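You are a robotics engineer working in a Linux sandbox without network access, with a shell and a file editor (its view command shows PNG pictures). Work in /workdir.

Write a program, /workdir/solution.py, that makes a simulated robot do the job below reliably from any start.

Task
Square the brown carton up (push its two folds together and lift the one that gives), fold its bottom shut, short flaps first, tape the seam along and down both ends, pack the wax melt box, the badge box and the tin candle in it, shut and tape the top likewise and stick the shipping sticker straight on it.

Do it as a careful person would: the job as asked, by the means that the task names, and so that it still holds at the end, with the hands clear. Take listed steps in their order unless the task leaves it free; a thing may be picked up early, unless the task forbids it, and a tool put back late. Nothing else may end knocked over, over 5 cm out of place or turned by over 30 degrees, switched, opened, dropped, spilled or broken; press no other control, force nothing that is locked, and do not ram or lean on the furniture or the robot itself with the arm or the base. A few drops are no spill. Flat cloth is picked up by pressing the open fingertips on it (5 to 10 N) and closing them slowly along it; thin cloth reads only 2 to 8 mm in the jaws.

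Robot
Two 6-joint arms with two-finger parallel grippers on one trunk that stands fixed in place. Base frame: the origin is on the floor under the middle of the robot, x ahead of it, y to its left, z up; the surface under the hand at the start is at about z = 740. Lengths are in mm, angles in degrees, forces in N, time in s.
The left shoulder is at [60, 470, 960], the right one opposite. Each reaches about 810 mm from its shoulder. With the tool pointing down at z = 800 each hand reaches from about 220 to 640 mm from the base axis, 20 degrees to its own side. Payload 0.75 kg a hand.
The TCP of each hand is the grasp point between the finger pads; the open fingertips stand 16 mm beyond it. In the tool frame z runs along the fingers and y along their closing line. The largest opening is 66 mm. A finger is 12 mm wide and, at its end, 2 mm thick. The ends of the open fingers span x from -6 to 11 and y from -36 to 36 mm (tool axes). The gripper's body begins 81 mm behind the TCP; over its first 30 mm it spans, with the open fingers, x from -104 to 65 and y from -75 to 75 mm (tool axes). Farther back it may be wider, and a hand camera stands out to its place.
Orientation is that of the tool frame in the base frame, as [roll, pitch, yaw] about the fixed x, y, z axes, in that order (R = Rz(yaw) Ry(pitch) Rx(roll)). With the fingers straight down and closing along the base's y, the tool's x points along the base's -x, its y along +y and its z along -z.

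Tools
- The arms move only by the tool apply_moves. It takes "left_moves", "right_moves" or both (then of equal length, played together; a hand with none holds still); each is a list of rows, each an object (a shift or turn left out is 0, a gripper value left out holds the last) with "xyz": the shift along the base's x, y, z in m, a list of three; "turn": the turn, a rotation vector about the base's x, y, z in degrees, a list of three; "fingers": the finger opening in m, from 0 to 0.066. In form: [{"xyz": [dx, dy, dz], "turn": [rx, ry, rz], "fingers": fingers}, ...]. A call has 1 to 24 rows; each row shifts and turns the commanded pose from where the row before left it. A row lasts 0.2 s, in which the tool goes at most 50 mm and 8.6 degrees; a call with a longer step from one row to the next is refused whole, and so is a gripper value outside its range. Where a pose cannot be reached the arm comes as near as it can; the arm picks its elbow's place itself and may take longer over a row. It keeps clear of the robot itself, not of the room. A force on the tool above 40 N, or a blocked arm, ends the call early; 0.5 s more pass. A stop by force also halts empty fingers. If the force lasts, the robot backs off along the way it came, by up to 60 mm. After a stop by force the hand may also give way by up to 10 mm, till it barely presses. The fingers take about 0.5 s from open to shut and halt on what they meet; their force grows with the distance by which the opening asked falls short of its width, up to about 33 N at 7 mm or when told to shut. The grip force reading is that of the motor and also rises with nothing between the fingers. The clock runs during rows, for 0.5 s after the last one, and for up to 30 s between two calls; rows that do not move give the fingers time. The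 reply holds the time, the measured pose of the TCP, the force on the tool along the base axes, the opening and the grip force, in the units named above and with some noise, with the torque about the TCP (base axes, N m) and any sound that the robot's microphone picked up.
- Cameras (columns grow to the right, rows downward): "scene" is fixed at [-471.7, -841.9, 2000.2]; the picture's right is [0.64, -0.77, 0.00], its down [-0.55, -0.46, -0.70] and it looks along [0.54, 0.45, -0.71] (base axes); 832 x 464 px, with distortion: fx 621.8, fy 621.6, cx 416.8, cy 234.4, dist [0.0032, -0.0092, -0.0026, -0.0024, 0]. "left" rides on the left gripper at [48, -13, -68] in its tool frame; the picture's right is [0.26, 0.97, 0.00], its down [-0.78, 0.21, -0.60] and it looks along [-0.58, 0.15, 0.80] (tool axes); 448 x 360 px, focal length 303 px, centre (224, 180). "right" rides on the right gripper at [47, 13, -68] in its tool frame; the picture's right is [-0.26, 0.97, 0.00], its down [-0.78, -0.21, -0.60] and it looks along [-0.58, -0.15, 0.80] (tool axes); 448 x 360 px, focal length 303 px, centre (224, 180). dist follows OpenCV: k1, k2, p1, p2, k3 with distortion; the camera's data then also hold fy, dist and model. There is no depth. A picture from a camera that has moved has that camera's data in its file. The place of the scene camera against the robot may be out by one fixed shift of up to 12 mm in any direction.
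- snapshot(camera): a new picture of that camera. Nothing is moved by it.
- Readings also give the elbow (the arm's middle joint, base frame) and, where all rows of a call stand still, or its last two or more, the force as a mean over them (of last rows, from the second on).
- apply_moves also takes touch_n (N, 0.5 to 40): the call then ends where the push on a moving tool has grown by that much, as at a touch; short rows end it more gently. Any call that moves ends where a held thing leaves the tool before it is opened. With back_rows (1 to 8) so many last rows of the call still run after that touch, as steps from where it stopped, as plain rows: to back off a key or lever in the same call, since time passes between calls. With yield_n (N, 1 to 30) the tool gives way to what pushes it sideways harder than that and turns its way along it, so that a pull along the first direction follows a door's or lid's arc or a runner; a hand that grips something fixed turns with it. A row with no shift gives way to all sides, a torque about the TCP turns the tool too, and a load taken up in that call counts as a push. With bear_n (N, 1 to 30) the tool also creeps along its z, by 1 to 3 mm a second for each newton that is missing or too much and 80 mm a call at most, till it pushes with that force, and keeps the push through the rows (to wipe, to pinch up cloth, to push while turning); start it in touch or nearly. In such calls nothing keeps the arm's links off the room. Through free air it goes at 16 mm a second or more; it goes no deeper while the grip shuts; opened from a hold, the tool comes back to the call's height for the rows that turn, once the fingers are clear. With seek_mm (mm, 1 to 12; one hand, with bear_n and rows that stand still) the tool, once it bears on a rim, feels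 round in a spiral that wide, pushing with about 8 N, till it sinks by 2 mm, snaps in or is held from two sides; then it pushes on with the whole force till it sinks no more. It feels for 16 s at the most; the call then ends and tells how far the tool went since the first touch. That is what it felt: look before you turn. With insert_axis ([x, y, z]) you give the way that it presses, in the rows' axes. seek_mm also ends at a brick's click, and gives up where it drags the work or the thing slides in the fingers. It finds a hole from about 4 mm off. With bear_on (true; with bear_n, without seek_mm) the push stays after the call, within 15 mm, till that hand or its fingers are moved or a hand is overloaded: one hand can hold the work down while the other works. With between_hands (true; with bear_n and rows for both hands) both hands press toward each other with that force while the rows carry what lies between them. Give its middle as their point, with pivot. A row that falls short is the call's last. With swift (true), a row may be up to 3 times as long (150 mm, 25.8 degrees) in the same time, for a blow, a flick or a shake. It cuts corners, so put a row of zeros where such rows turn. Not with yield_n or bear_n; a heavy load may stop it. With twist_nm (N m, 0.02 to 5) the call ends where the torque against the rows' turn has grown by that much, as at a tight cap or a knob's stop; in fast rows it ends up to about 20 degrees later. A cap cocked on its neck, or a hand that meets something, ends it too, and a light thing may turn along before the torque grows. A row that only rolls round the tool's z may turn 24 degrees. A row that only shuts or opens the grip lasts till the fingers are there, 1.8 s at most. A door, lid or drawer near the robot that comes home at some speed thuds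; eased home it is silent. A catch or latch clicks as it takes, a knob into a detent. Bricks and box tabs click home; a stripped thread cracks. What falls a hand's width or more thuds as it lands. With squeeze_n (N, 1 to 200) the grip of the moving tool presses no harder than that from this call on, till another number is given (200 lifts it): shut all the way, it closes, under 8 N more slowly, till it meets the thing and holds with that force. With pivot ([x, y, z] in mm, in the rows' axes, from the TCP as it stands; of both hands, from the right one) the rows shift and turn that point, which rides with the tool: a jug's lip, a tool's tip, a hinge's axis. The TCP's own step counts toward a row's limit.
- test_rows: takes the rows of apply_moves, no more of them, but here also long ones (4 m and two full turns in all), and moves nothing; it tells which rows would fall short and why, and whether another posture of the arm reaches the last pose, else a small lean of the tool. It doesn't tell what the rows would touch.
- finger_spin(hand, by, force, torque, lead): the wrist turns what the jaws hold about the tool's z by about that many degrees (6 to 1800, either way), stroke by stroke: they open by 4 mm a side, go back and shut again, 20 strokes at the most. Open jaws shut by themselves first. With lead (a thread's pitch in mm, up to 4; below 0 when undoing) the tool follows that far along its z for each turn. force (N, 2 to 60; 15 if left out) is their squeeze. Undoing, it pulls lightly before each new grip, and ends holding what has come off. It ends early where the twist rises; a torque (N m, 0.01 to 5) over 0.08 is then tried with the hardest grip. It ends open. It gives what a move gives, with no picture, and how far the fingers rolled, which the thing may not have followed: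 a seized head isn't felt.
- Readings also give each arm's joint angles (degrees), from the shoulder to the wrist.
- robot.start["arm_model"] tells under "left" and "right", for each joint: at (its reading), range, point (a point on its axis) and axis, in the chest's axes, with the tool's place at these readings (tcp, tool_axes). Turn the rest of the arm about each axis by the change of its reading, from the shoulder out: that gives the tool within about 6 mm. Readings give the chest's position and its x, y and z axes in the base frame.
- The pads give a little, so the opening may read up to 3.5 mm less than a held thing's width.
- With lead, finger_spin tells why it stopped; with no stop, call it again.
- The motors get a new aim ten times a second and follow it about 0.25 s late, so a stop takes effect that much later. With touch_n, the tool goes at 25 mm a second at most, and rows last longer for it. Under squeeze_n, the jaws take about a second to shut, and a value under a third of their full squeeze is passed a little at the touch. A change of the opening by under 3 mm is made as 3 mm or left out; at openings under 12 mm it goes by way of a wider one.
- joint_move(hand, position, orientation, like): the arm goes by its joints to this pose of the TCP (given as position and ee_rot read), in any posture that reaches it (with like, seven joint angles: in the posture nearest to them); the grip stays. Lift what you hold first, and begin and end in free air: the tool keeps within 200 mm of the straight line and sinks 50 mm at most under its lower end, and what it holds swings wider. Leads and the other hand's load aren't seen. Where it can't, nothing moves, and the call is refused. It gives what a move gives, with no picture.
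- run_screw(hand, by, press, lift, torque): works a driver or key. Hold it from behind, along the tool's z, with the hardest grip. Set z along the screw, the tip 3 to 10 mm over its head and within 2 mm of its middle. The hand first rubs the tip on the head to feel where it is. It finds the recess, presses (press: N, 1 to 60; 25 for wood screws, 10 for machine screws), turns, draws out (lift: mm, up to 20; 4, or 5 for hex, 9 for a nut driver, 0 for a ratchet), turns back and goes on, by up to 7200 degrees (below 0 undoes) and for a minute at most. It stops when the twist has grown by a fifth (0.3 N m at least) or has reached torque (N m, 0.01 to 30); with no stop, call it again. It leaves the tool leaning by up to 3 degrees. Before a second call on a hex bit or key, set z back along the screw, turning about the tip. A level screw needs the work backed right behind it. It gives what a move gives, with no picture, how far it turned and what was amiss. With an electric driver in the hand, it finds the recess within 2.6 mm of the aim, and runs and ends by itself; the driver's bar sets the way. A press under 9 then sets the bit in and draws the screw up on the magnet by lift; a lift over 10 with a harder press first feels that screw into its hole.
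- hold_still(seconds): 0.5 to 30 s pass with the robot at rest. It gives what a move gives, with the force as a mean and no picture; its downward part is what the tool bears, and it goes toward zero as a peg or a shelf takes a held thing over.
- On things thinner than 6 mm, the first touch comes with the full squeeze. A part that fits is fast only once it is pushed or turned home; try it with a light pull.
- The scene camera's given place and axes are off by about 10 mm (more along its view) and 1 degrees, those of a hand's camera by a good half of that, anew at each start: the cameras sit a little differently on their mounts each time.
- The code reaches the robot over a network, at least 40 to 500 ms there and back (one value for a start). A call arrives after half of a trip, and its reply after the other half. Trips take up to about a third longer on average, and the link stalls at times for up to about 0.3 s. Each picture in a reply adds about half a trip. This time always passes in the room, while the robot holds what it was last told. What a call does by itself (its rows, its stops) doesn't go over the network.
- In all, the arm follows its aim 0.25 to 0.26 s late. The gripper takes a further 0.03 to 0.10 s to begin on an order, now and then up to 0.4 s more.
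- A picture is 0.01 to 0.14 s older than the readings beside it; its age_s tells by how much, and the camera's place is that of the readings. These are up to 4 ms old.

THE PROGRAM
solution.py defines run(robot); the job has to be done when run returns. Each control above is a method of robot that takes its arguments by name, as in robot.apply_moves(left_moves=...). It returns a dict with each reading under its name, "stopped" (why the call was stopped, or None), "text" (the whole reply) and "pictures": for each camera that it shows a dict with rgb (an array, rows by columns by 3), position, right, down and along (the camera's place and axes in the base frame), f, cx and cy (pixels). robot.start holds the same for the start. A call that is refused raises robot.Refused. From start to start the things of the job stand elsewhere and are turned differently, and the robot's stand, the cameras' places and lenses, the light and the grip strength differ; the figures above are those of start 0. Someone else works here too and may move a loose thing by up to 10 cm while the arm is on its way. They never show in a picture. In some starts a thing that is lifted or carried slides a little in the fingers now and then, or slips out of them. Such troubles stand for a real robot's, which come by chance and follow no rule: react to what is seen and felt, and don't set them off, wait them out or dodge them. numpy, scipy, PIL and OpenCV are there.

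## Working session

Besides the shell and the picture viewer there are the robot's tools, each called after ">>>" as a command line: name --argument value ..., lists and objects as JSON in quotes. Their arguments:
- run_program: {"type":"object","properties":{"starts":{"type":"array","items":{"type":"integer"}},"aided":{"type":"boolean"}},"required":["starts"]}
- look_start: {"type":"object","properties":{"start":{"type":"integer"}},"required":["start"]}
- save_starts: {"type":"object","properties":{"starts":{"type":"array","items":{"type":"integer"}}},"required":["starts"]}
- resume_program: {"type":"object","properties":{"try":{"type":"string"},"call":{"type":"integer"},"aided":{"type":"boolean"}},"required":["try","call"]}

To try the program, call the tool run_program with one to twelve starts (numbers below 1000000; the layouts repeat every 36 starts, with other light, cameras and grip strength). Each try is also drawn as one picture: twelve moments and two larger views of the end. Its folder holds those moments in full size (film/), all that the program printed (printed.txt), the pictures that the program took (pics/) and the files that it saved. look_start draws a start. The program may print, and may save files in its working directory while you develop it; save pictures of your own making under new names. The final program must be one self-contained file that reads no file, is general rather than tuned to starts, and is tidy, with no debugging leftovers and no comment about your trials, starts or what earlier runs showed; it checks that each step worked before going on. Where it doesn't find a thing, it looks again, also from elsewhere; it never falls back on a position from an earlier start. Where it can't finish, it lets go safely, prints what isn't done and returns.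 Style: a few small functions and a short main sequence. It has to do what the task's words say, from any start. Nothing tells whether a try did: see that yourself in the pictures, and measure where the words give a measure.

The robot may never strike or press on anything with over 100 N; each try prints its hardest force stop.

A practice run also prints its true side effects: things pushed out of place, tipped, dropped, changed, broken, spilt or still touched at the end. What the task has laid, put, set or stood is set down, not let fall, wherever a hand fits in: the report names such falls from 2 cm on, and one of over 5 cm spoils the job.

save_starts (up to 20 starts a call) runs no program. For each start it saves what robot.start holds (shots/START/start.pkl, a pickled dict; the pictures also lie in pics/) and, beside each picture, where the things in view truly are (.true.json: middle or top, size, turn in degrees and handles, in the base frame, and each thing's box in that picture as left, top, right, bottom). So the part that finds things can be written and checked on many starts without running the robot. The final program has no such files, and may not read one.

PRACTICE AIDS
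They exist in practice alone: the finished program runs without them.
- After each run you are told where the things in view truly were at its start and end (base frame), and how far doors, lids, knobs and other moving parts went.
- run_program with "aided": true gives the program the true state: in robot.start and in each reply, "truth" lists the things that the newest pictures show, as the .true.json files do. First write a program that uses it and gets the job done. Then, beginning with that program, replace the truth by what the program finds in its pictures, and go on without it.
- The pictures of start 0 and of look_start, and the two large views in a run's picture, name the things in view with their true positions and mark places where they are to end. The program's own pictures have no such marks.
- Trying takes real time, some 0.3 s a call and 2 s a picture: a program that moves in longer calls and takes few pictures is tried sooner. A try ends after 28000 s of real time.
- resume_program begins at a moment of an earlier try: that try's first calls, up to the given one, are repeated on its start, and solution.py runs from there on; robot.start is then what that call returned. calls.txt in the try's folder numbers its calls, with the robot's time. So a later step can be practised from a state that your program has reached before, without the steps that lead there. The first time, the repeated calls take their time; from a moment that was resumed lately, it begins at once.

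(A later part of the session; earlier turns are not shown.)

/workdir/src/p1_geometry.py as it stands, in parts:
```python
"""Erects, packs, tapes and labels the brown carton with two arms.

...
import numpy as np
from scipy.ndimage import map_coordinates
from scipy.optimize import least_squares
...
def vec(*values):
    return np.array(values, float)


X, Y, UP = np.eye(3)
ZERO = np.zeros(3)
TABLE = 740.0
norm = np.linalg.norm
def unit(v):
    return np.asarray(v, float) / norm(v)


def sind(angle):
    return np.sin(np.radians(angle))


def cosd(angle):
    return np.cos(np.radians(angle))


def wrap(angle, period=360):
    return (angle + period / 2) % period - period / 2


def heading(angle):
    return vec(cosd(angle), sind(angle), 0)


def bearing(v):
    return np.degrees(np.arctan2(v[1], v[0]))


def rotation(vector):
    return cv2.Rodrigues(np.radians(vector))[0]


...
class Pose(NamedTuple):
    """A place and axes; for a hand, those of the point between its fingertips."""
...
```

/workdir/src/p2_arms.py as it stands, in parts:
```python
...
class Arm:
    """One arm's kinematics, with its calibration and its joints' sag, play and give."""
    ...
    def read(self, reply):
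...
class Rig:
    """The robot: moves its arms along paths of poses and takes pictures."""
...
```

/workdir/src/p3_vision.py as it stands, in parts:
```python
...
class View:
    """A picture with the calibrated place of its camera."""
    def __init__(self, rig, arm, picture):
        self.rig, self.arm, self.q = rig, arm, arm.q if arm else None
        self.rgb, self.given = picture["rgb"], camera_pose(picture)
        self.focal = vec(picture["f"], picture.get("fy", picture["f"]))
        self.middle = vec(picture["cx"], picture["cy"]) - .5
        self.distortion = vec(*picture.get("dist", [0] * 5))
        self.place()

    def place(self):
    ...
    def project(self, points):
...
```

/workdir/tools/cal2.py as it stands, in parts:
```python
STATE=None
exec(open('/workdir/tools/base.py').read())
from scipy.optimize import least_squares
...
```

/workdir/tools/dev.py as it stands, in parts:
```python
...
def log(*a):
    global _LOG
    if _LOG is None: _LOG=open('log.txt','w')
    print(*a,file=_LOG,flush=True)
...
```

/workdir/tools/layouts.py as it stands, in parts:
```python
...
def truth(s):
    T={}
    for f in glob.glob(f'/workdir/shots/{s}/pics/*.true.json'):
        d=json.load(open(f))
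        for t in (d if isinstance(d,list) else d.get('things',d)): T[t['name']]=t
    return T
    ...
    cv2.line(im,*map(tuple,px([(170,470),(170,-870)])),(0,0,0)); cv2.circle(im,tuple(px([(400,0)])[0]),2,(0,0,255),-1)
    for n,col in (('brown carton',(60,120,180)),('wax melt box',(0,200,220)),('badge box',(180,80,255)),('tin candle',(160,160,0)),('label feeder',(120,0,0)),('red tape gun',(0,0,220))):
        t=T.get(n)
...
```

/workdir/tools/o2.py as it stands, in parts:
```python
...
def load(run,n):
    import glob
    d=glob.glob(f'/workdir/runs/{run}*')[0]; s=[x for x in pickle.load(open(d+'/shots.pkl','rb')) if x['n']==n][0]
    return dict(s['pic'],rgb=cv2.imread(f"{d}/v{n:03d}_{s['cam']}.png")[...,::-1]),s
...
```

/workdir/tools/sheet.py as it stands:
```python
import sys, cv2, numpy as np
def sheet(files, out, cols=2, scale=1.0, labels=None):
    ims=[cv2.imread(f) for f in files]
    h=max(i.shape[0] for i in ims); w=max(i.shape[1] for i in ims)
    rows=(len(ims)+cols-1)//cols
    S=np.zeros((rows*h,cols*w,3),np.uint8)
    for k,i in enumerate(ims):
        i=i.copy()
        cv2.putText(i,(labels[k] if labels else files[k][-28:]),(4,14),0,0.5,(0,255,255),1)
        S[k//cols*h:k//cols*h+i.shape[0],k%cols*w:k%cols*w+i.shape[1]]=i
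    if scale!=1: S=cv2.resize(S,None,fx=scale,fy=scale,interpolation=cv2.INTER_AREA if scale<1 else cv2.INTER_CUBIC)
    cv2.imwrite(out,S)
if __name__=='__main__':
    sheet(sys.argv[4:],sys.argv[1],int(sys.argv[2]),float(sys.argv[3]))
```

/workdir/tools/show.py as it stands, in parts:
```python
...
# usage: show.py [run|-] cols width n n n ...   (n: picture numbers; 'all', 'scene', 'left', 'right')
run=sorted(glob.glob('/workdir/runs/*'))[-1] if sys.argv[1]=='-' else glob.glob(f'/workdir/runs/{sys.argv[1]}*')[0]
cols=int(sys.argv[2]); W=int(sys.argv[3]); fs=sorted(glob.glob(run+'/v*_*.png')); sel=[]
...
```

```bash
cd /workdir; ls runs | tail -3; for d in $(ls -d runs/* | tail -3); do tail -4 $d/log.txt; done; cat runs/*7_start16/log.txt | head -40
```

```text
077_start16
077_start3
077_start31
time 135.92728567123413
left [-0.26, 0.09, 0.53, -0.39, 0.15, -1.92] [ 0.2 -2.4  2. ]
right [-1.47, 0.28, 0.13, 3.88, 1.93, -3.6] [6.7 1.8 3. ]
[11.  -4.5  0.4 -0.3  0.7 -0.2]
time 143.1298508644104
left [0.54, 0.12, 0.11, -1.36, -2.43, 2.17] [-5.9  2.5  1.3]
right [0.61, 0.16, -0.01, -1.52, -0.9, -1.46] [-2.   1.   0.9]
[  1.8   5.1 -12.4   0.2  -0.    0.5]
[8] jump l [ 343  253 1114] q [ 73   4 116 -83 103 123]
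[10] jump l [ 375  280 1142] q [ 47 -22 150  36 -64  66]
[12] jump l [ 360   33 1040] q [ 70  29  59 140 -88  77]
[14] jump l [ 360  279 1033] q [ 53   0 101 145 -87 105]
[1]  r [ 350.8 -401.2  997.4] e [ 0.8 -1.2 -2.6] F [2 0 1] op 66.0 q [ 14 -10 110  -1  80  14]
  [2] snap scene  bbf=0 btf=0 bw=178 fbf=0 ftf=0 lbf=0 ltf=0 lw=2 
  [3] snap left  bbf=0 btf=0 bw=178 fbf=0 ftf=0 lbf=0 ltf=0 lw=2 
[4]  l [245.8 170.4 862.4] e [ 1.8 -1.6 -1.6] F [ 0 -1  2] op 66.0 q [ 58   9 115   0  56  53]
[5]  l [243.6 172.2 784.8] e [-0.4  0.2  0.8] F [0 0 1] op 66.0 q [ 58  19 120   0  42  54]
[6]  l [243.7 172.  742.8] e [-0.3  0.  -1.2] F [0 0 1] op 66.0 q [ 58  25 121   0  34  54]
[7] grip l [242.9 174.3 742.5] e [-1.1  2.3 -1.5] F [0 1 1] op 48.8 q [ 58  25 121   0  34  53]
[8]  l [244.5 176.5 943.5] e [ 0.5  4.5 -0.5] F [ 0  0 -2] op 48.8 q [ 58   1 108   0  71  53]
[1] jump l [ 357  250 1109] q [ 19 -27 150 136  48  21]
[3] jump r [ 364 -463 1102] q [-44 -20 144  93  88  42]
[6] jump l [ 408  -18 1057] q [ 71  25  94  71 -56  93]
[8] jump l [ 376   36 1134] q [53 -1 93  4 30 93]
[10] jump l [ 446   88 1023] q [43 11 88  5 44  9]
[12] jump l [411  12 999] q [ 71  43  55 -61  87  -2]
[14] jump l [ 465  135 1075] q [ 22   6 107  91  46   5]
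[16] jump l [ 365  112 1056] q [ 75  10 116  81 -71 158]
[18] jump l [ 359   31 1039] q [ 71  30  58 139 -87  77]
[20] jump l [ 362  278 1032] q [ 50   6  92 149 -95 119]
[22] jump r [ 406 -117 1054] q [ 65   5 125  55 -58 110]
[24] jump r [ 377 -172 1135] q [ 72   1  96 109 -83 134]
[26] jump r [ 449 -218 1018] q [ 41  -2 106 -25  43  -7]
[28] jump r [ 412 -143  999] q [ 41  -2 134 -16 -25  98]
[30] jump r [ 463 -273 1072] q [ 39 -15 131  72 -26 153]
[32] jump r [ 363 -246 1051] q [ 21 -22 153 -45 -47 152]
[34] jump r [ 359 -224 1036] q [ 38 -19 120   4  41 138]
[36] jump r [ 360 -520 1037] q [-17 -39 136  15  43 140]
time 135.92728567123413
left [-0.26, 0.09, 0.53, -0.39, 0.15, -1.92] [ 0.2 -2.4  2. ]
right [-1.47, 0.28, 0.13, 3.88, 1.93, -3.6] [6.7 1.8 3. ]
[11.  -4.5  0.4 -0.3  0.7 -0.2]
```

```bash
cd /workdir && python3 tools/show.py 077_start3/ 5 300 all 2>&1 | tail -1; ls runs/077_start3/*.png | wc -l
```

```text
ValueError: need at least one array to concatenate
22
```

View /workdir/view/a.png

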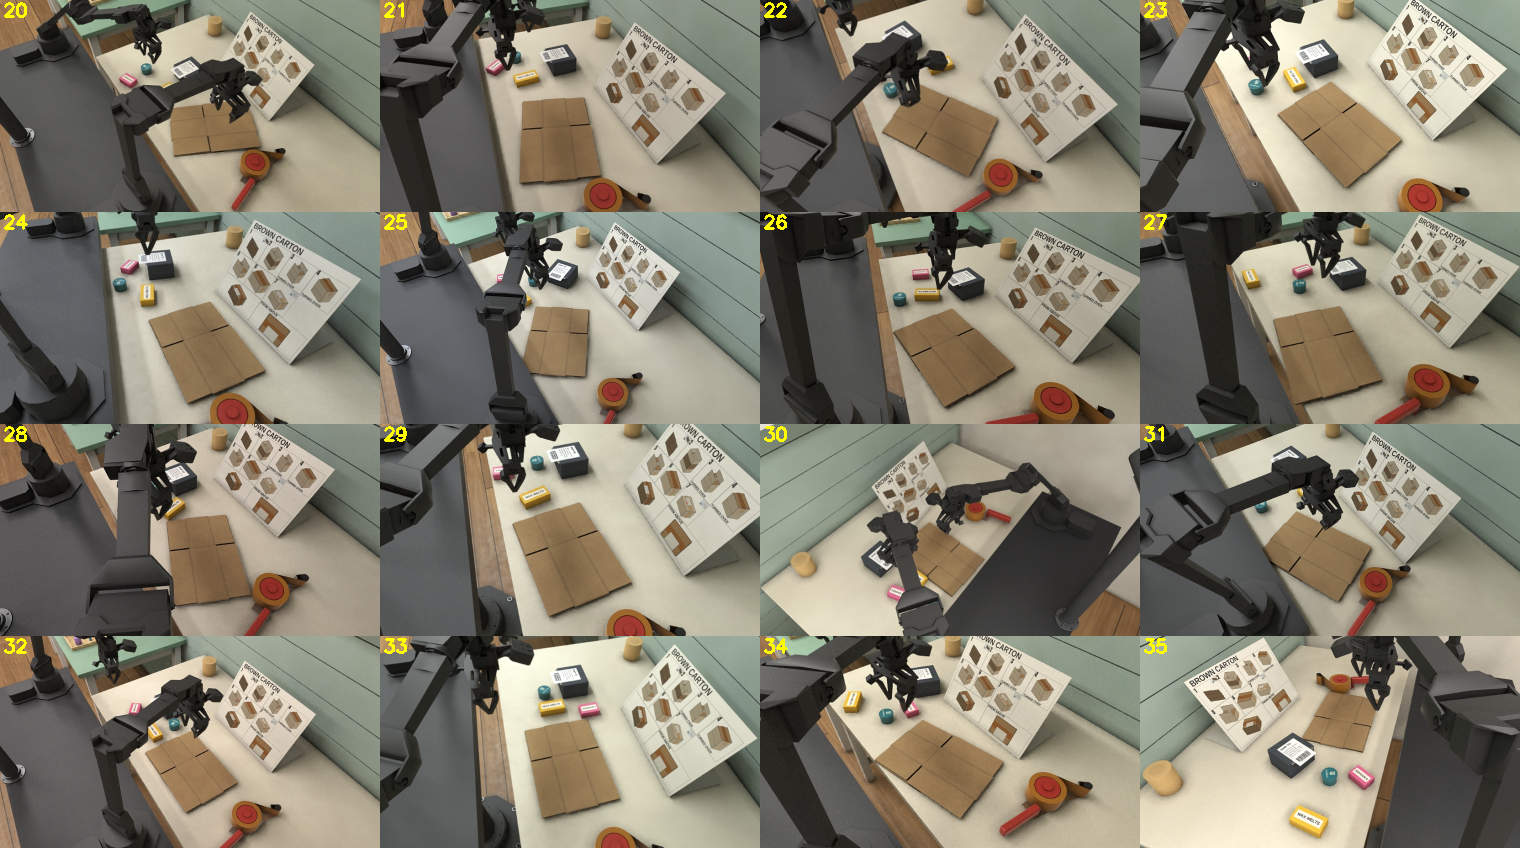

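```bash
cd /workdir && sed -i "s#glob.glob(f'/workdir/runs/{sys.argv\[1\]}\*')\[0\]#sorted(glob.glob(f'/workdir/runs/{sys.argv[1]}*'))[0]#" tools/show.py && python3 tools/show.py 077_start3 5 290 all && echo ok
```

```text
ok
```

View /workdir/view/a.png

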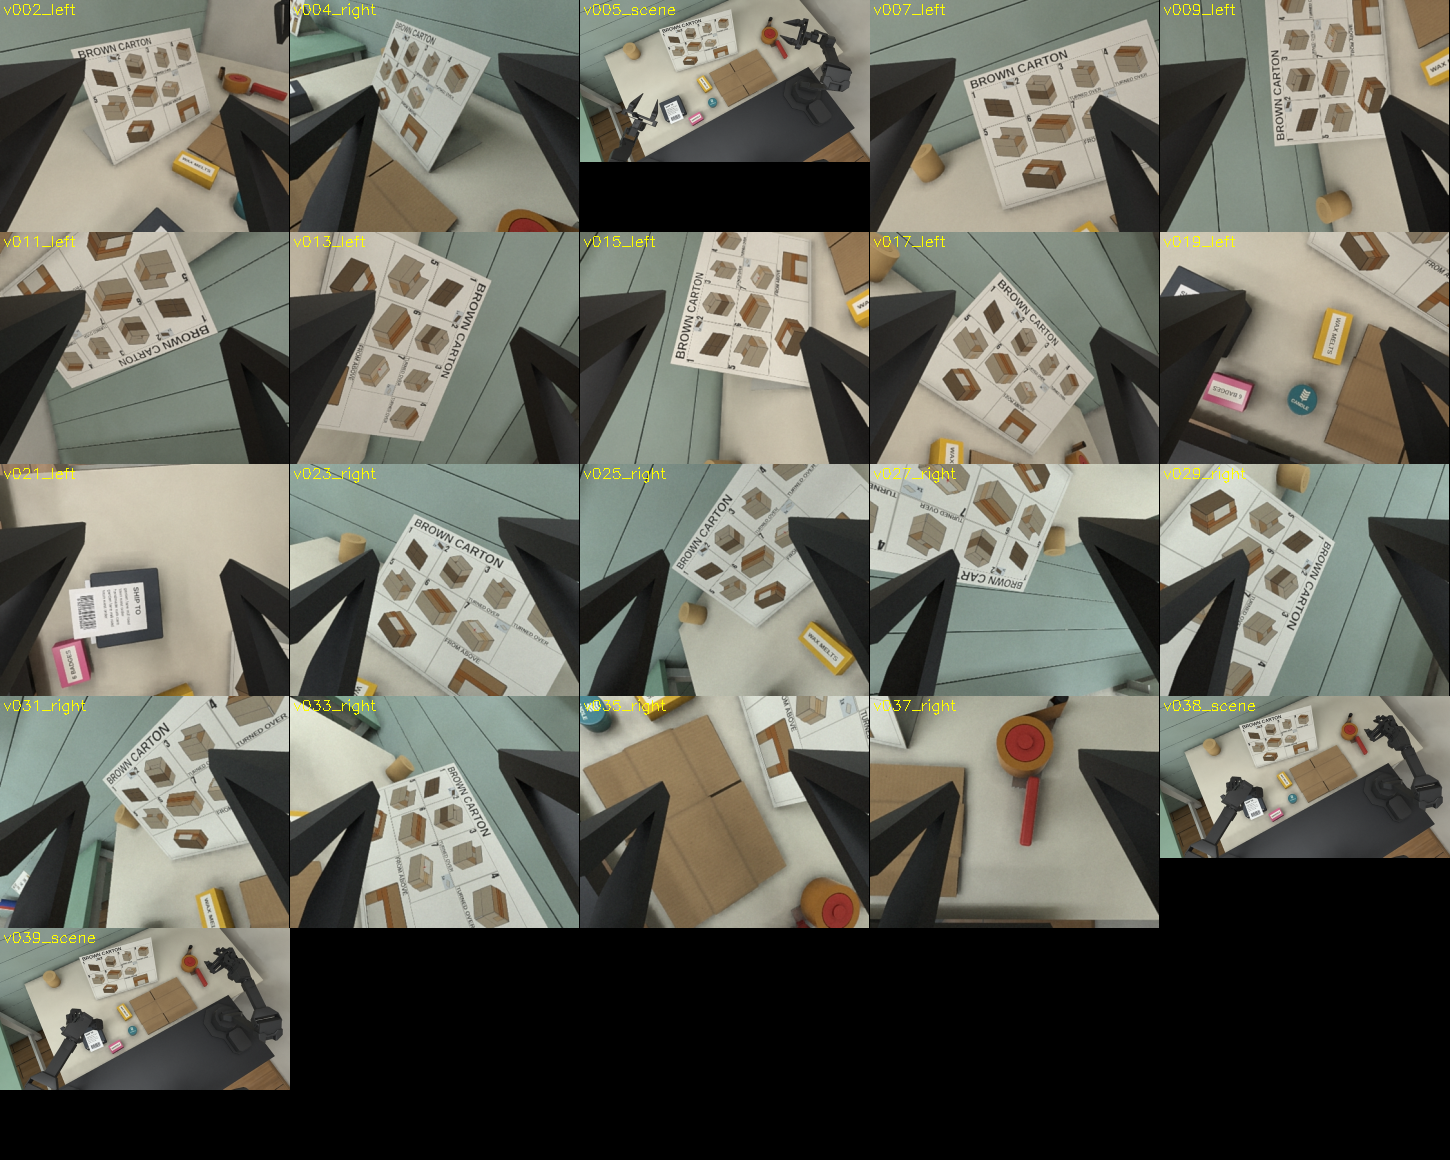

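```bash
cd /workdir && cat > tools/colstat.py <<'E'
import sys,pickle,numpy as np,cv2,os,runpy
sys.path.insert(0,'/workdir/tools')
from layouts import truth
exec(open('/workdir/src/p1_geometry.py').read()+open('/workdir/src/p2_arms.py').read()+open('/workdir/src/p3_vision.py').read())
np.set_printoptions(precision=2,suppress=True,linewidth=200)
S={}
def put(k,x):
    if len(x): S.setdefault(k,[]).append(np.median(x,0))
for s in sorted(int(x) for x in os.listdir('/workdir/shots')):
    class R: start=pickle.load(open(f'/workdir/shots/{s}/start.pkl','rb'))
    rig=Rig(R); T=truth(s)
    for arm in (None,)+rig.arms:
        v=View(rig,arm,R.start['pictures'][arm.name if arm else 'scene']); L=np.log(cv2.blur(v.rgb,(3,3)).astype('f4')+4); F=np.dstack([L[...,0]-L[...,1],L[...,1]-L[...,2],L.max(2)])
        def at(P):
            q=np.round(v.project(P)).astype(int); ok=(q>=0).all(1)&(q<F.shape[1::-1]).all(1); return F[q[ok,1],q[ok,0]]
        x=at(np.array([[a,b,740] for a in range(230,800,15) for b in range(-750,440,15)],float))
        x=x[x[:,2]>np.percentile(x[:,2],97)-.35]; x=x[(abs(x[:,0])<.2)&(x[:,1]<.35)]
        if len(x)<20: continue
        W=np.median(x,0); put('white',[W]); put('p95',[[0,0,np.percentile(F[...,2],95)-W[2]]])
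        for n,test in (('brown carton',lambda x:x[:,1]>.15),('wax melt box',lambda x:x[:,1]>.4),('badge box',lambda x:(x[:,0]>.25)&(x[:,1]<.05)),('tin candle',lambda x:x[:,0]<-.3),('red tape gun',lambda x:x[:,0]>.7),('red tape gun ',lambda x:(x[:,0]>.2)&(x[:,1]>.4)),('label feeder',lambda x:(x[:,2]<-.5)&(x[:,1]<-.15))):
            t=T.get(n.strip())
            if not t: continue
            g=np.random.rand(600,3)-.5; g[:,2]=.5; P=t['centre']+(g*t['size'])@rotation(t['yaw']*UP).T
            x=at(P)-W; x=x[test(x)&(x[:,2]>-1.5)]
            if len(x)>40: put(n,x)
for k,x in S.items(): x=np.array(x); print(k.ljust(14),len(x),*[np.percentile(x,p,axis=0) for p in (0,5,50,95,100)])
E
python3 tools/colstat.py
```

```text
white          143 [-0.06  0.04  5.01] [0.   0.08 5.16] [0.04 0.11 5.31] [0.07 0.14 5.46] [0.09 0.16 5.55]
p95            143 [ 0.    0.   -0.08] [0.   0.   0.04] [0.   0.   0.09] [0.   0.   0.16] [0.   0.   0.22]
brown carton   92 [ 0.16  0.21 -0.46] [ 0.16  0.22 -0.41] [ 0.17  0.23 -0.31] [ 0.18  0.24 -0.22] [ 0.19  0.25 -0.18]
wax melt box   91 [ 0.01  0.5  -0.68] [ 0.14  0.61 -0.15] [0.18 0.85 0.07] [0.2  0.96 0.15] [0.3  0.98 0.19]
badge box      71 [ 0.3  -0.41 -0.75] [ 0.36 -0.38 -0.54] [ 0.6  -0.33  0.04] [ 0.66 -0.21  0.1 ] [ 0.7  -0.19  0.18]
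tin candle     71 [-0.72 -0.18 -1.35] [-0.69 -0.17 -0.7 ] [-0.55 -0.14 -0.49] [-0.43 -0.12 -0.37] [-0.33 -0.   -0.33]
red tape gun   16 [ 0.87  0.03 -0.39] [ 0.88  0.04 -0.38] [ 0.97  0.06 -0.32] [ 1.    0.07 -0.23] [ 1.03  0.07 -0.18]
red tape gun   13 [ 0.35  0.48 -0.44] [ 0.35  0.49 -0.43] [ 0.38  0.62 -0.38] [ 0.39  0.65 -0.3 ] [ 0.4   0.66 -0.29]
label feeder   55 [-0.11 -0.17 -1.05] [-0.1  -0.17 -1.04] [-0.09 -0.16 -0.95] [-0.08 -0.15 -0.83] [-0.08 -0.15 -0.79]
```

```bash
cd /workdir/src && cat > p4_things.py <<'E'

# ---------------------------------------------------------------- finding things

COLOURS = {  # log(red / green) and log(green / blue), against those of the table
    "table": (0, 0), "white": (-.05, -.12), "wall": (-.2, -.08), "card": (.17, .23), "tape": (.38, .6),
    "red": (.95, .06), "yellow": (.18, .85), "pink": (.55, -.3), "teal": (-.55, -.14)}
TABLE_GRID = np.stack(np.meshgrid(np.arange(170., 700, 4), np.arange(-850., 460, 4), [TABLE], indexing="ij"), -1)[:, :, 0]


def tones(view):
    """For each pixel its two colour ratios and its brightness."""
    r, g, b = np.moveaxis(np.log(cv2.GaussianBlur(view.rgb.astype("f4"), (0, 0), .6) + 4), -1, 0)
    return np.dstack([r - g, g - b, np.maximum(np.maximum(r, g), b)])


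def sample(image, pixels, outside=0):
    return map_coordinates(image, [pixels[..., 1], pixels[..., 0]], order=1, cval=outside)


def table_tone(views):
    seen = np.vstack([np.stack([sample(layer, view.project(TABLE_GRID[::4, ::4])).ravel()
                                for layer in np.moveaxis(tones(view), -1, 0)], -1) for view in views])
    seen = seen[(seen[:, 2] > 0) & (abs(seen[:, 0] - .04) < .12) & (abs(seen[:, 1] - .11) < .12)]
    return np.median(seen[seen[:, 2] > np.percentile(seen[:, 2], 90) - .25], axis=0)


def paint(view):
    """How far each pixel belongs to each colour; 'dark' is the robot, or the feeder."""
    if view.layers is None:
        tone = tones(view) - view.rig.table_tones[view.arm]
        far = np.stack([norm(tone[..., :2] - colour, axis=-1) for colour in COLOURS.values()])
        share = np.exp((far.min(0) - far) / .06).astype("f4")
        view.layers = dict(zip(COLOURS, share / share.sum(0)))
        grey = view.layers["table"] + view.layers["white"] + view.layers["wall"]
        dark = np.clip((-.5 - .7 * (1 - grey) - tone[..., 2]) / .35, 0, 1).astype("f4")
        view.layers = {name: layer * (1 - dark) for name, layer in view.layers.items()}
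        view.layers.update(dark=dark, light=tone[..., 2])
    return view.layers


def masks(view, colours):
    """Where the colours show, with the print on them filled in, and where the robot hides the view."""
    layers = paint(view)
    shown = sum(layers[name] for name in colours)
    if "dark" in colours:
        return shown, view.fingers
    print_on_it = binary_fill_holes(shown > .5) & (layers["white"] + layers["table"] > .3) * (colours[0] != "card")
    return np.maximum(shown, print_on_it), np.float32(cv2.blur(layers["dark"], (3, 3)) > .45)


def slab(corner, a, b, c):
    return corner + np.array(list(itertools.product((0, 1), repeat=3))) @ np.array([a, b, c])


def block(centre, size):
    return slab(centre - vec(*size) / 2, *np.diag(size))


def drum(centre, radius, height):
    return np.array([centre + radius * heading(a) + z * UP for a in range(0, 360, 18) for z in (-height / 2, height / 2)])


def outline(view, parts):
    """Marks along the parts' outer contour (as blends of two corners, with normals), and the area inside it."""
    height, width = view.rgb.shape[:2]
    inside, marks, first = np.zeros((height, width), np.uint8), [], 0
    for part in parts:
        corners = view.project(part)
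        hull = cv2.convexHull(corners.astype("f4"), returnPoints=False)[:, 0]
        cv2.fillConvexPoly(inside, np.int32(np.clip(corners[hull], -3000, 3000) * 16), 1, shift=4)
        for a, b in zip(hull, np.roll(hull, -1)):
            edge = corners[b] - corners[a]
            count = int(min(norm(edge) / 5 + .7, 60))
            marks += [(first + a, first + b, (k + .5) / count, *unit([edge[1], -edge[0]])) for k in range(count)]
        first += len(part)
    marks = np.reshape(marks, (-1, 5))
    beyond = mark_pixels(view, parts, marks) + 2.5 * marks[:, 3:]
    return marks[sample(inside, beyond, 1) == 0], inside


def mark_pixels(view, parts, marks):
    corners, blend = np.vstack(parts), marks[:, 2:3]
    return view.project(corners[marks[:, 0].astype(int)] * (1 - blend) + corners[marks[:, 1].astype(int)] * blend)


def find_edges(view, parts, shown, hidden, reach):
    """Searches across the contour for the colour's edge: the marks that found it, where, and how many could."""
    marks, inside = outline(view, parts)
    start, normals = mark_pixels(view, parts, marks), marks[:, 3:]
    reach = max(2, round(reach * view.focal[0] / norm(parts[0].mean(0) - view.camera.p)))
    steps = np.arange(-reach - 2, reach + 2.1, .5)
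    line = start[:, None] + steps[:, None] * normals[:, None]
    value, blocked = sample(shown, line), sample(hidden, line, 1) > .3
    blocked = blocked[:, :-8] | blocked[:, 4:-4] | blocked[:, 8:]
    drop = (value[:, :-8] - value[:, 8:] + value[:, 2:-6] - value[:, 6:-2]) * ~blocked
    best = np.argmax(drop * (1 - .3 * abs(steps[4:-4]) / reach), axis=1)
    near = drop ** 2 * (drop > 0) * (abs(np.arange(drop.shape[1]) - best[:, None]) <= 3)
    edge = start + normals * (near @ steps[4:-4] / (near.sum(1) + 1e-9))[:, None]
    found = drop[np.arange(len(drop)), best] > .8
    area = (inside > 0) & (hidden < .3)
    return marks[found], edge[found], ((~blocked[:, 2 * reach]).sum(), found.sum(), area.sum(), shown[area].sum())


def fit(shape, guess, doubt, views, colours, reaches=(20, 12, 7, 4, 2.5)):
    """The numbers that lay shape(numbers) on the colours' outline in all views, and how well it lies (0 to 1)."""
    layers = [masks(view, colours) for view in views]
    guess, doubt, errors = vec(*guess), vec(*doubt), np.zeros(len(guess))

    def misses(errors):
        parts = shape(guess + errors * doubt)
        off = [((mark_pixels(view, parts, marks) - edges) * marks[:, 3:]).sum(1)
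               for view, (marks, edges, _) in zip(views, found)]
        return np.concatenate(off + [errors])

    for reach in reaches:
        parts = shape(guess + errors * doubt)
        found = [find_edges(view, parts, *pair, reach) for view, pair in zip(views, layers)]
        errors = least_squares(misses, errors, loss="cauchy", f_scale=max(.7, reach / 5), max_nfev=8).x
    could, did, area, filled = np.sum([counts for _, _, counts in found], axis=0)
    return guess + errors * doubt, did / (could + 10) * filled / (area + 1)


def best_fit(shape, guesses, doubt, views, colours):
    rough = [fit(shape, guess, doubt, views, colours, (30, 20, 12, 5)) for guess in guesses]
    return fit(shape, max(rough, key=lambda result: result[1])[0], doubt, views, colours, (7, 4, 2.5))


def spot(views, colours, height, size):
    """The place over the table where most views show the colours."""
    votes, counts = 0, .5
    for view in views:
        shown, hidden = masks(view, colours)
        pixels = view.project(TABLE_GRID + height * UP)
        open_view = sample(hidden, pixels, 1) < .3
        votes, counts = votes + open_view * sample(shown, pixels), counts + open_view
    score = cv2.GaussianBlur(np.float32(votes / counts) ** 2, (0, 0), size / 12, borderType=cv2.BORDER_CONSTANT)
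    return TABLE_GRID[np.unravel_index(np.argmax(score), score.shape)]


class Thing:
    """A rigid thing that lies on the table."""

    def __init__(self, name, colours, size, parts=None, period=180):
        self.name, self.colours, self.size, self.period = name, colours, vec(*size), period
        self.parts = parts or [block(ZERO, size)]
        self.pose = None

    def lying(self, x, y, angle):
        return Pose(vec(x, y, TABLE + self.size[2] / 2), rotation(angle * UP))

    def parts_at(self, pose):
        return [pose.p + part @ pose.R.T for part in self.parts]

    def locate(self, views, near=None):
        """Fits the thing near a given pose, or anywhere; tells whether it was found."""
        if near:
            guesses = [(*near.p[:2], bearing(near.R[:, 0]))]
        else:
            centre = spot(views, self.colours, self.size[2] * .8, self.size[1])
            bulk = self.parts[0].mean(0)
            guesses = [(*(centre - rotation(a * UP) @ bulk)[:2], a) for a in range(0, self.period, 30)]
        numbers, quality = best_fit(lambda n: self.parts_at(self.lying(*n)), guesses, (30, 30, 30), views, self.colours)
        self.quality = quality
        if quality > .45:
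            self.pose = self.lying(*numbers)
        return quality > .45


BOARD = 3.5
HALF_LENGTH, HALF_WIDTH = 106.75, 76.75  # from the carton's middle to its flaps' hinges
LONG_HINGE, SHORT_HINGE, FLAP = 51, 47, 75


class Carton(NamedTuple):
    """The carton's state. Its flap angles are those of the upper end, counted inwards from upright."""
    x: float
    y: float
    angle: float
    skew: float = 90
    right: float = 0
    far: float = 0
    left: float = 0
    near: float = 0
    stance: str = "lying"  # then "inverted", then "upright"

    @property
    def u(self):
        """Along the seam, towards the 'far' short flap."""
        return heading(self.angle)

    @property
    def w(self):
        """Across the seam, towards the 'left' long flap."""
        return heading(self.angle + 90)

    @property
    def pose(self):
        lying = self.stance == "lying"
        height = {"lying": 75 * sind(self.skew) + BOARD, "inverted": LONG_HINGE + FLAP,
                  "upright": LONG_HINGE + BOARD / 2}[self.stance]
        return Pose(vec(self.x, self.y, TABLE + height), rotation(self.angle * UP) @ rotation(90 * lying * X))

    def at(self, along, across, height):
        """A point given from the middle of the shut top, or of the table under the lying carton."""
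        level = TABLE if self.stance == "lying" else self.pose.p[2] + LONG_HINGE + BOARD / 2
        return vec(self.x, self.y, level + height) + along * self.u + across * self.w

    def parts(self):
        slant = 75 * heading(self.skew)
        corners = [-105 * X - slant, 105 * X - slant, 105 * X + slant, -105 * X + slant]
        parts = []
        for k, upper in enumerate((self.right, self.far, self.left, self.near)):
            a, side = corners[k], corners[(k + 1) % 4] - corners[k]
            along, hinge = unit(side), (LONG_HINGE, SHORT_HINGE)[k % 2]
            out = np.cross(along, UP)
            parts.append(slab(a - hinge * UP, side, 2 * hinge * UP, BOARD * out))
            for end, fold in ((UP, upper), (-UP, 90 * (self.stance == "upright"))):
                face = out * cosd(fold) + end * sind(fold)
                root = a + 3 * along + hinge * end + BOARD / 2 * (out - face)
                parts.append(slab(root, side - 6 * along, FLAP * (end * cosd(fold) - out * sind(fold)), BOARD * face))
        pose = self.pose
        return [pose.p + part @ pose.R.T for part in parts]


def fit_carton(views, guesses, skew_doubt=15, flap_doubt=20):
    stance = guesses[0].stance
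    doubt = (25, 25, 15, skew_doubt) + (flap_doubt,) * 4
    numbers, quality = best_fit(lambda n: Carton(*n, stance).parts(), [guess[:8] for guess in guesses],
                                doubt, views, ("card", "tape"))
    return Carton(*numbers, stance), quality


def find_flat_carton(views):
    """Its outline gives its place; the slots between the upper layer's flaps tell which fold is which."""
    x, y, _ = spot(views, ("card",), 5, 250)
    carton, quality = fit_carton(views, [Carton(x, y, angle, 2) for angle in range(-180, 0, 30)], .01, .01)

    def slot_light(candidate):
        across = np.r_[-115:-55:6, 60:120:6]
        lines = np.array([[candidate.at(along, b, 9) for b in across] for along in range(-36, -23)])
        return sum((lambda light: light.min() - np.median(light))(sample(paint(view)["light"], view.project(lines)).mean(1))
                   for view in views)

    return min(carton, carton._replace(angle=wrap(carton.angle + 180)), key=slot_light), quality


def make_things():
    gun = [drum(vec(33, 9, 0), 53.5, 48), block(vec(-89, -17, 0), (128, 20, 30))]
    return (Thing("wax melt box", ("yellow",), (100, 52, 32)),
            Thing("badge box", ("pink",), (75, 50, 28)),
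            Thing("tin candle", ("teal",), (54, 54, 36), [drum(ZERO, 27, 36)], 30),
            Thing("red tape gun", ("red", "tape"), (306, 107, 58), gun, 360),
            Thing("label feeder", ("dark",), (120, 118, 75), period=90))

E
sed -i 's/from scipy.ndimage import map_coordinates/from scipy.ndimage import binary_fill_holes, map_coordinates/' p1_geometry.py
python3 - <<'E'
p='/workdir/src/p3_vision.py'; s=open(p).read()
s=s.replace("""        self.distortion = vec(*picture.get("dist", [0] * 5))
""","""        self.distortion = vec(*picture.get("dist", [0] * 5))
        self.layers = None
""")
open(p,'w').write(s)
E
cat > ../tools/off.py <<'E'
# offline: rebuild the views of a run
import sys,glob,pickle,time,os
exec(''.join(open(f).read() for f in sorted(glob.glob('/workdir/src/p*.py'))))
np.set_printoptions(precision=1,suppress=True,linewidth=200)
class FakeRig(Rig):
    def __init__(s): 
        s.left=Arm('left',1,ZERO); s.right=Arm('right',-1,ZERO); s.arms=(s.left,s.right)
def load(run):
    d=sorted(glob.glob(f'/workdir/runs/{run}*'))[0]; D=pickle.load(open(d+'/shots.pkl','rb')); rig=FakeRig(); rig.scene_error=D['scene']
    for a,(o,t,m,g) in zip(rig.arms,D['cal']): a.offsets,a.shift,a.mount,a.given_mount=o,t,Pose(*m),Pose(*g)
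    V=[]; T={}
    for s in D['shots']:
        arm={'left':rig.left,'right':rig.right}.get(s['cam'])
        if arm: arm.q=s['q']; arm.opening=s['opening']
        v=View(rig,arm,dict(s['pic'],rgb=cv2.imread(f"{d}/v{s['n']:03d}_{s['cam']}.png")[...,::-1].copy())); v.truth=s['truth']; v.n=s['n']; v.by=s['by']; v.poses=s['poses']; V.append(v)
        for k,t in v.truth.items(): T.setdefault(k,t)
    cams={None:'scene',rig.left:'left',rig.right:'right'}
    rig.table_tones={a:(D['tones'][n] if D.get('tones') else table_tone([v for v in V[:24] if v.arm is a])) for a,n in cams.items()}
    return rig,V,T
def draw(v,parts,col=(0,255,0),im=None):
    im=v.rgb[...,::-1].copy() if im is None else im
    m,_=outline(v,parts)
    for p in mark_pixels(v,parts,m): cv2.circle(im,tuple(np.int32(np.round(p))),0,col,-1)
    return im
def sheet(ims,cols,W=448,out='/workdir/view/a.png'):
    o=[]
    for i in ims:
        h=int(W*.8); k=min(W/i.shape[1],h/i.shape[0]); i=cv2.resize(i,None,fx=k,fy=k,interpolation=cv2.INTER_AREA if k<1 else cv2.INTER_CUBIC); c=np.zeros((h,W,3),np.uint8); c[:min(h,i.shape[0]),:min(W,i.shape[1])]=i[:h,:W]; o.append(c)
    while len(o)%cols: o.append(o[0]*0)
    cv2.imwrite(out,np.vstack([np.hstack(o[i:i+cols]) for i in range(0,len(o),cols)]))
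PAL=dict(table=(200,200,200),white=(255,255,255),wall=(120,160,120),card=(60,110,170),tape=(0,120,255),red=(0,0,220),yellow=(0,230,230),pink=(200,100,255),teal=(170,170,0),dark=(0,0,0))
def seg(v): L=paint(v); return np.uint8(sum(L[k][...,None]*np.array(c) for k,c in PAL.items()))
E
cd .. && cat > /tmp/t.py <<'E'
exec(open('/workdir/tools/off.py').read())
for run in ('077_start16','077_start3'):
    rig,V,T=load(run); print(rig.table_tones.values())
    W=[V[i] for i in (9,10,17,18,19)]
    for th in make_things()[:4]:
        t0=time.time(); ok=th.locate(W); t=T[th.name]
        print(th.name,ok,round(th.quality,2),th.pose.p-t['centre'] if ok else '',round(wrap(bearing(th.pose.R[:,0])-t['yaw'],th.period),1) if ok else '',round(time.time()-t0,1))
    t0=time.time(); c,q=find_flat_carton(W); print(np.array(c[:8]),q,time.time()-t0,(np.array(T['left wall']['centre'])+T['right wall']['centre'])/2, bearing(np.array(T['right wall']['centre'])-T['left wall']['centre']))
sheet([seg(v) for v in W]+[draw(V[17],c.parts())],3)
E
python3 /tmp/t.py
```

```text
dict_values([array([0.1, 0.1, 5.4], dtype=float32), array([0. , 0.1, 5.4], dtype=float32), array([0.1, 0.1, 5.2], dtype=float32)])
wax melt box True 0.64 [-3.2  1.4  0. ] -1.4 1.1
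badge box True 0.66 [-3.   0.3  0. ] 0.2 0.7
tin candle True 0.56 [-2.5  0.8  0. ] -5.8 0.2
red tape gun True 0.79 [3.3 0.4 0. ] -1.0 1.4
[ 302.9 -155.8  -71.5    2.    -0.    -0.    -0.    -0. ] 0.9504579350209783 2.3477587699890137 [ 304. -157.  746.] -71.22196677755446
dict_values([array([0. , 0.1, 5.2], dtype=float32), array([0. , 0.1, 5.3], dtype=float32), array([-0. ,  0.1,  5.3], dtype=float32)])
wax melt box True 0.69 [2.8 1.5 0. ] -0.6 1.0
badge box True 0.69 [1.4 2.3 0. ] -0.2 0.6
tin candle True 0.56 [1.  1.8 0. ] -15.0 0.2
red tape gun True 0.75 [ 8.2 -0.9  0. ] 0.2 1.3
[ 344.8 -252.9  -90.4    2.    -0.     0.     0.     0. ] 0.9534426629283931 2.387714385986328 [ 342.5 -253.   746. ] -90.81845546168861
```

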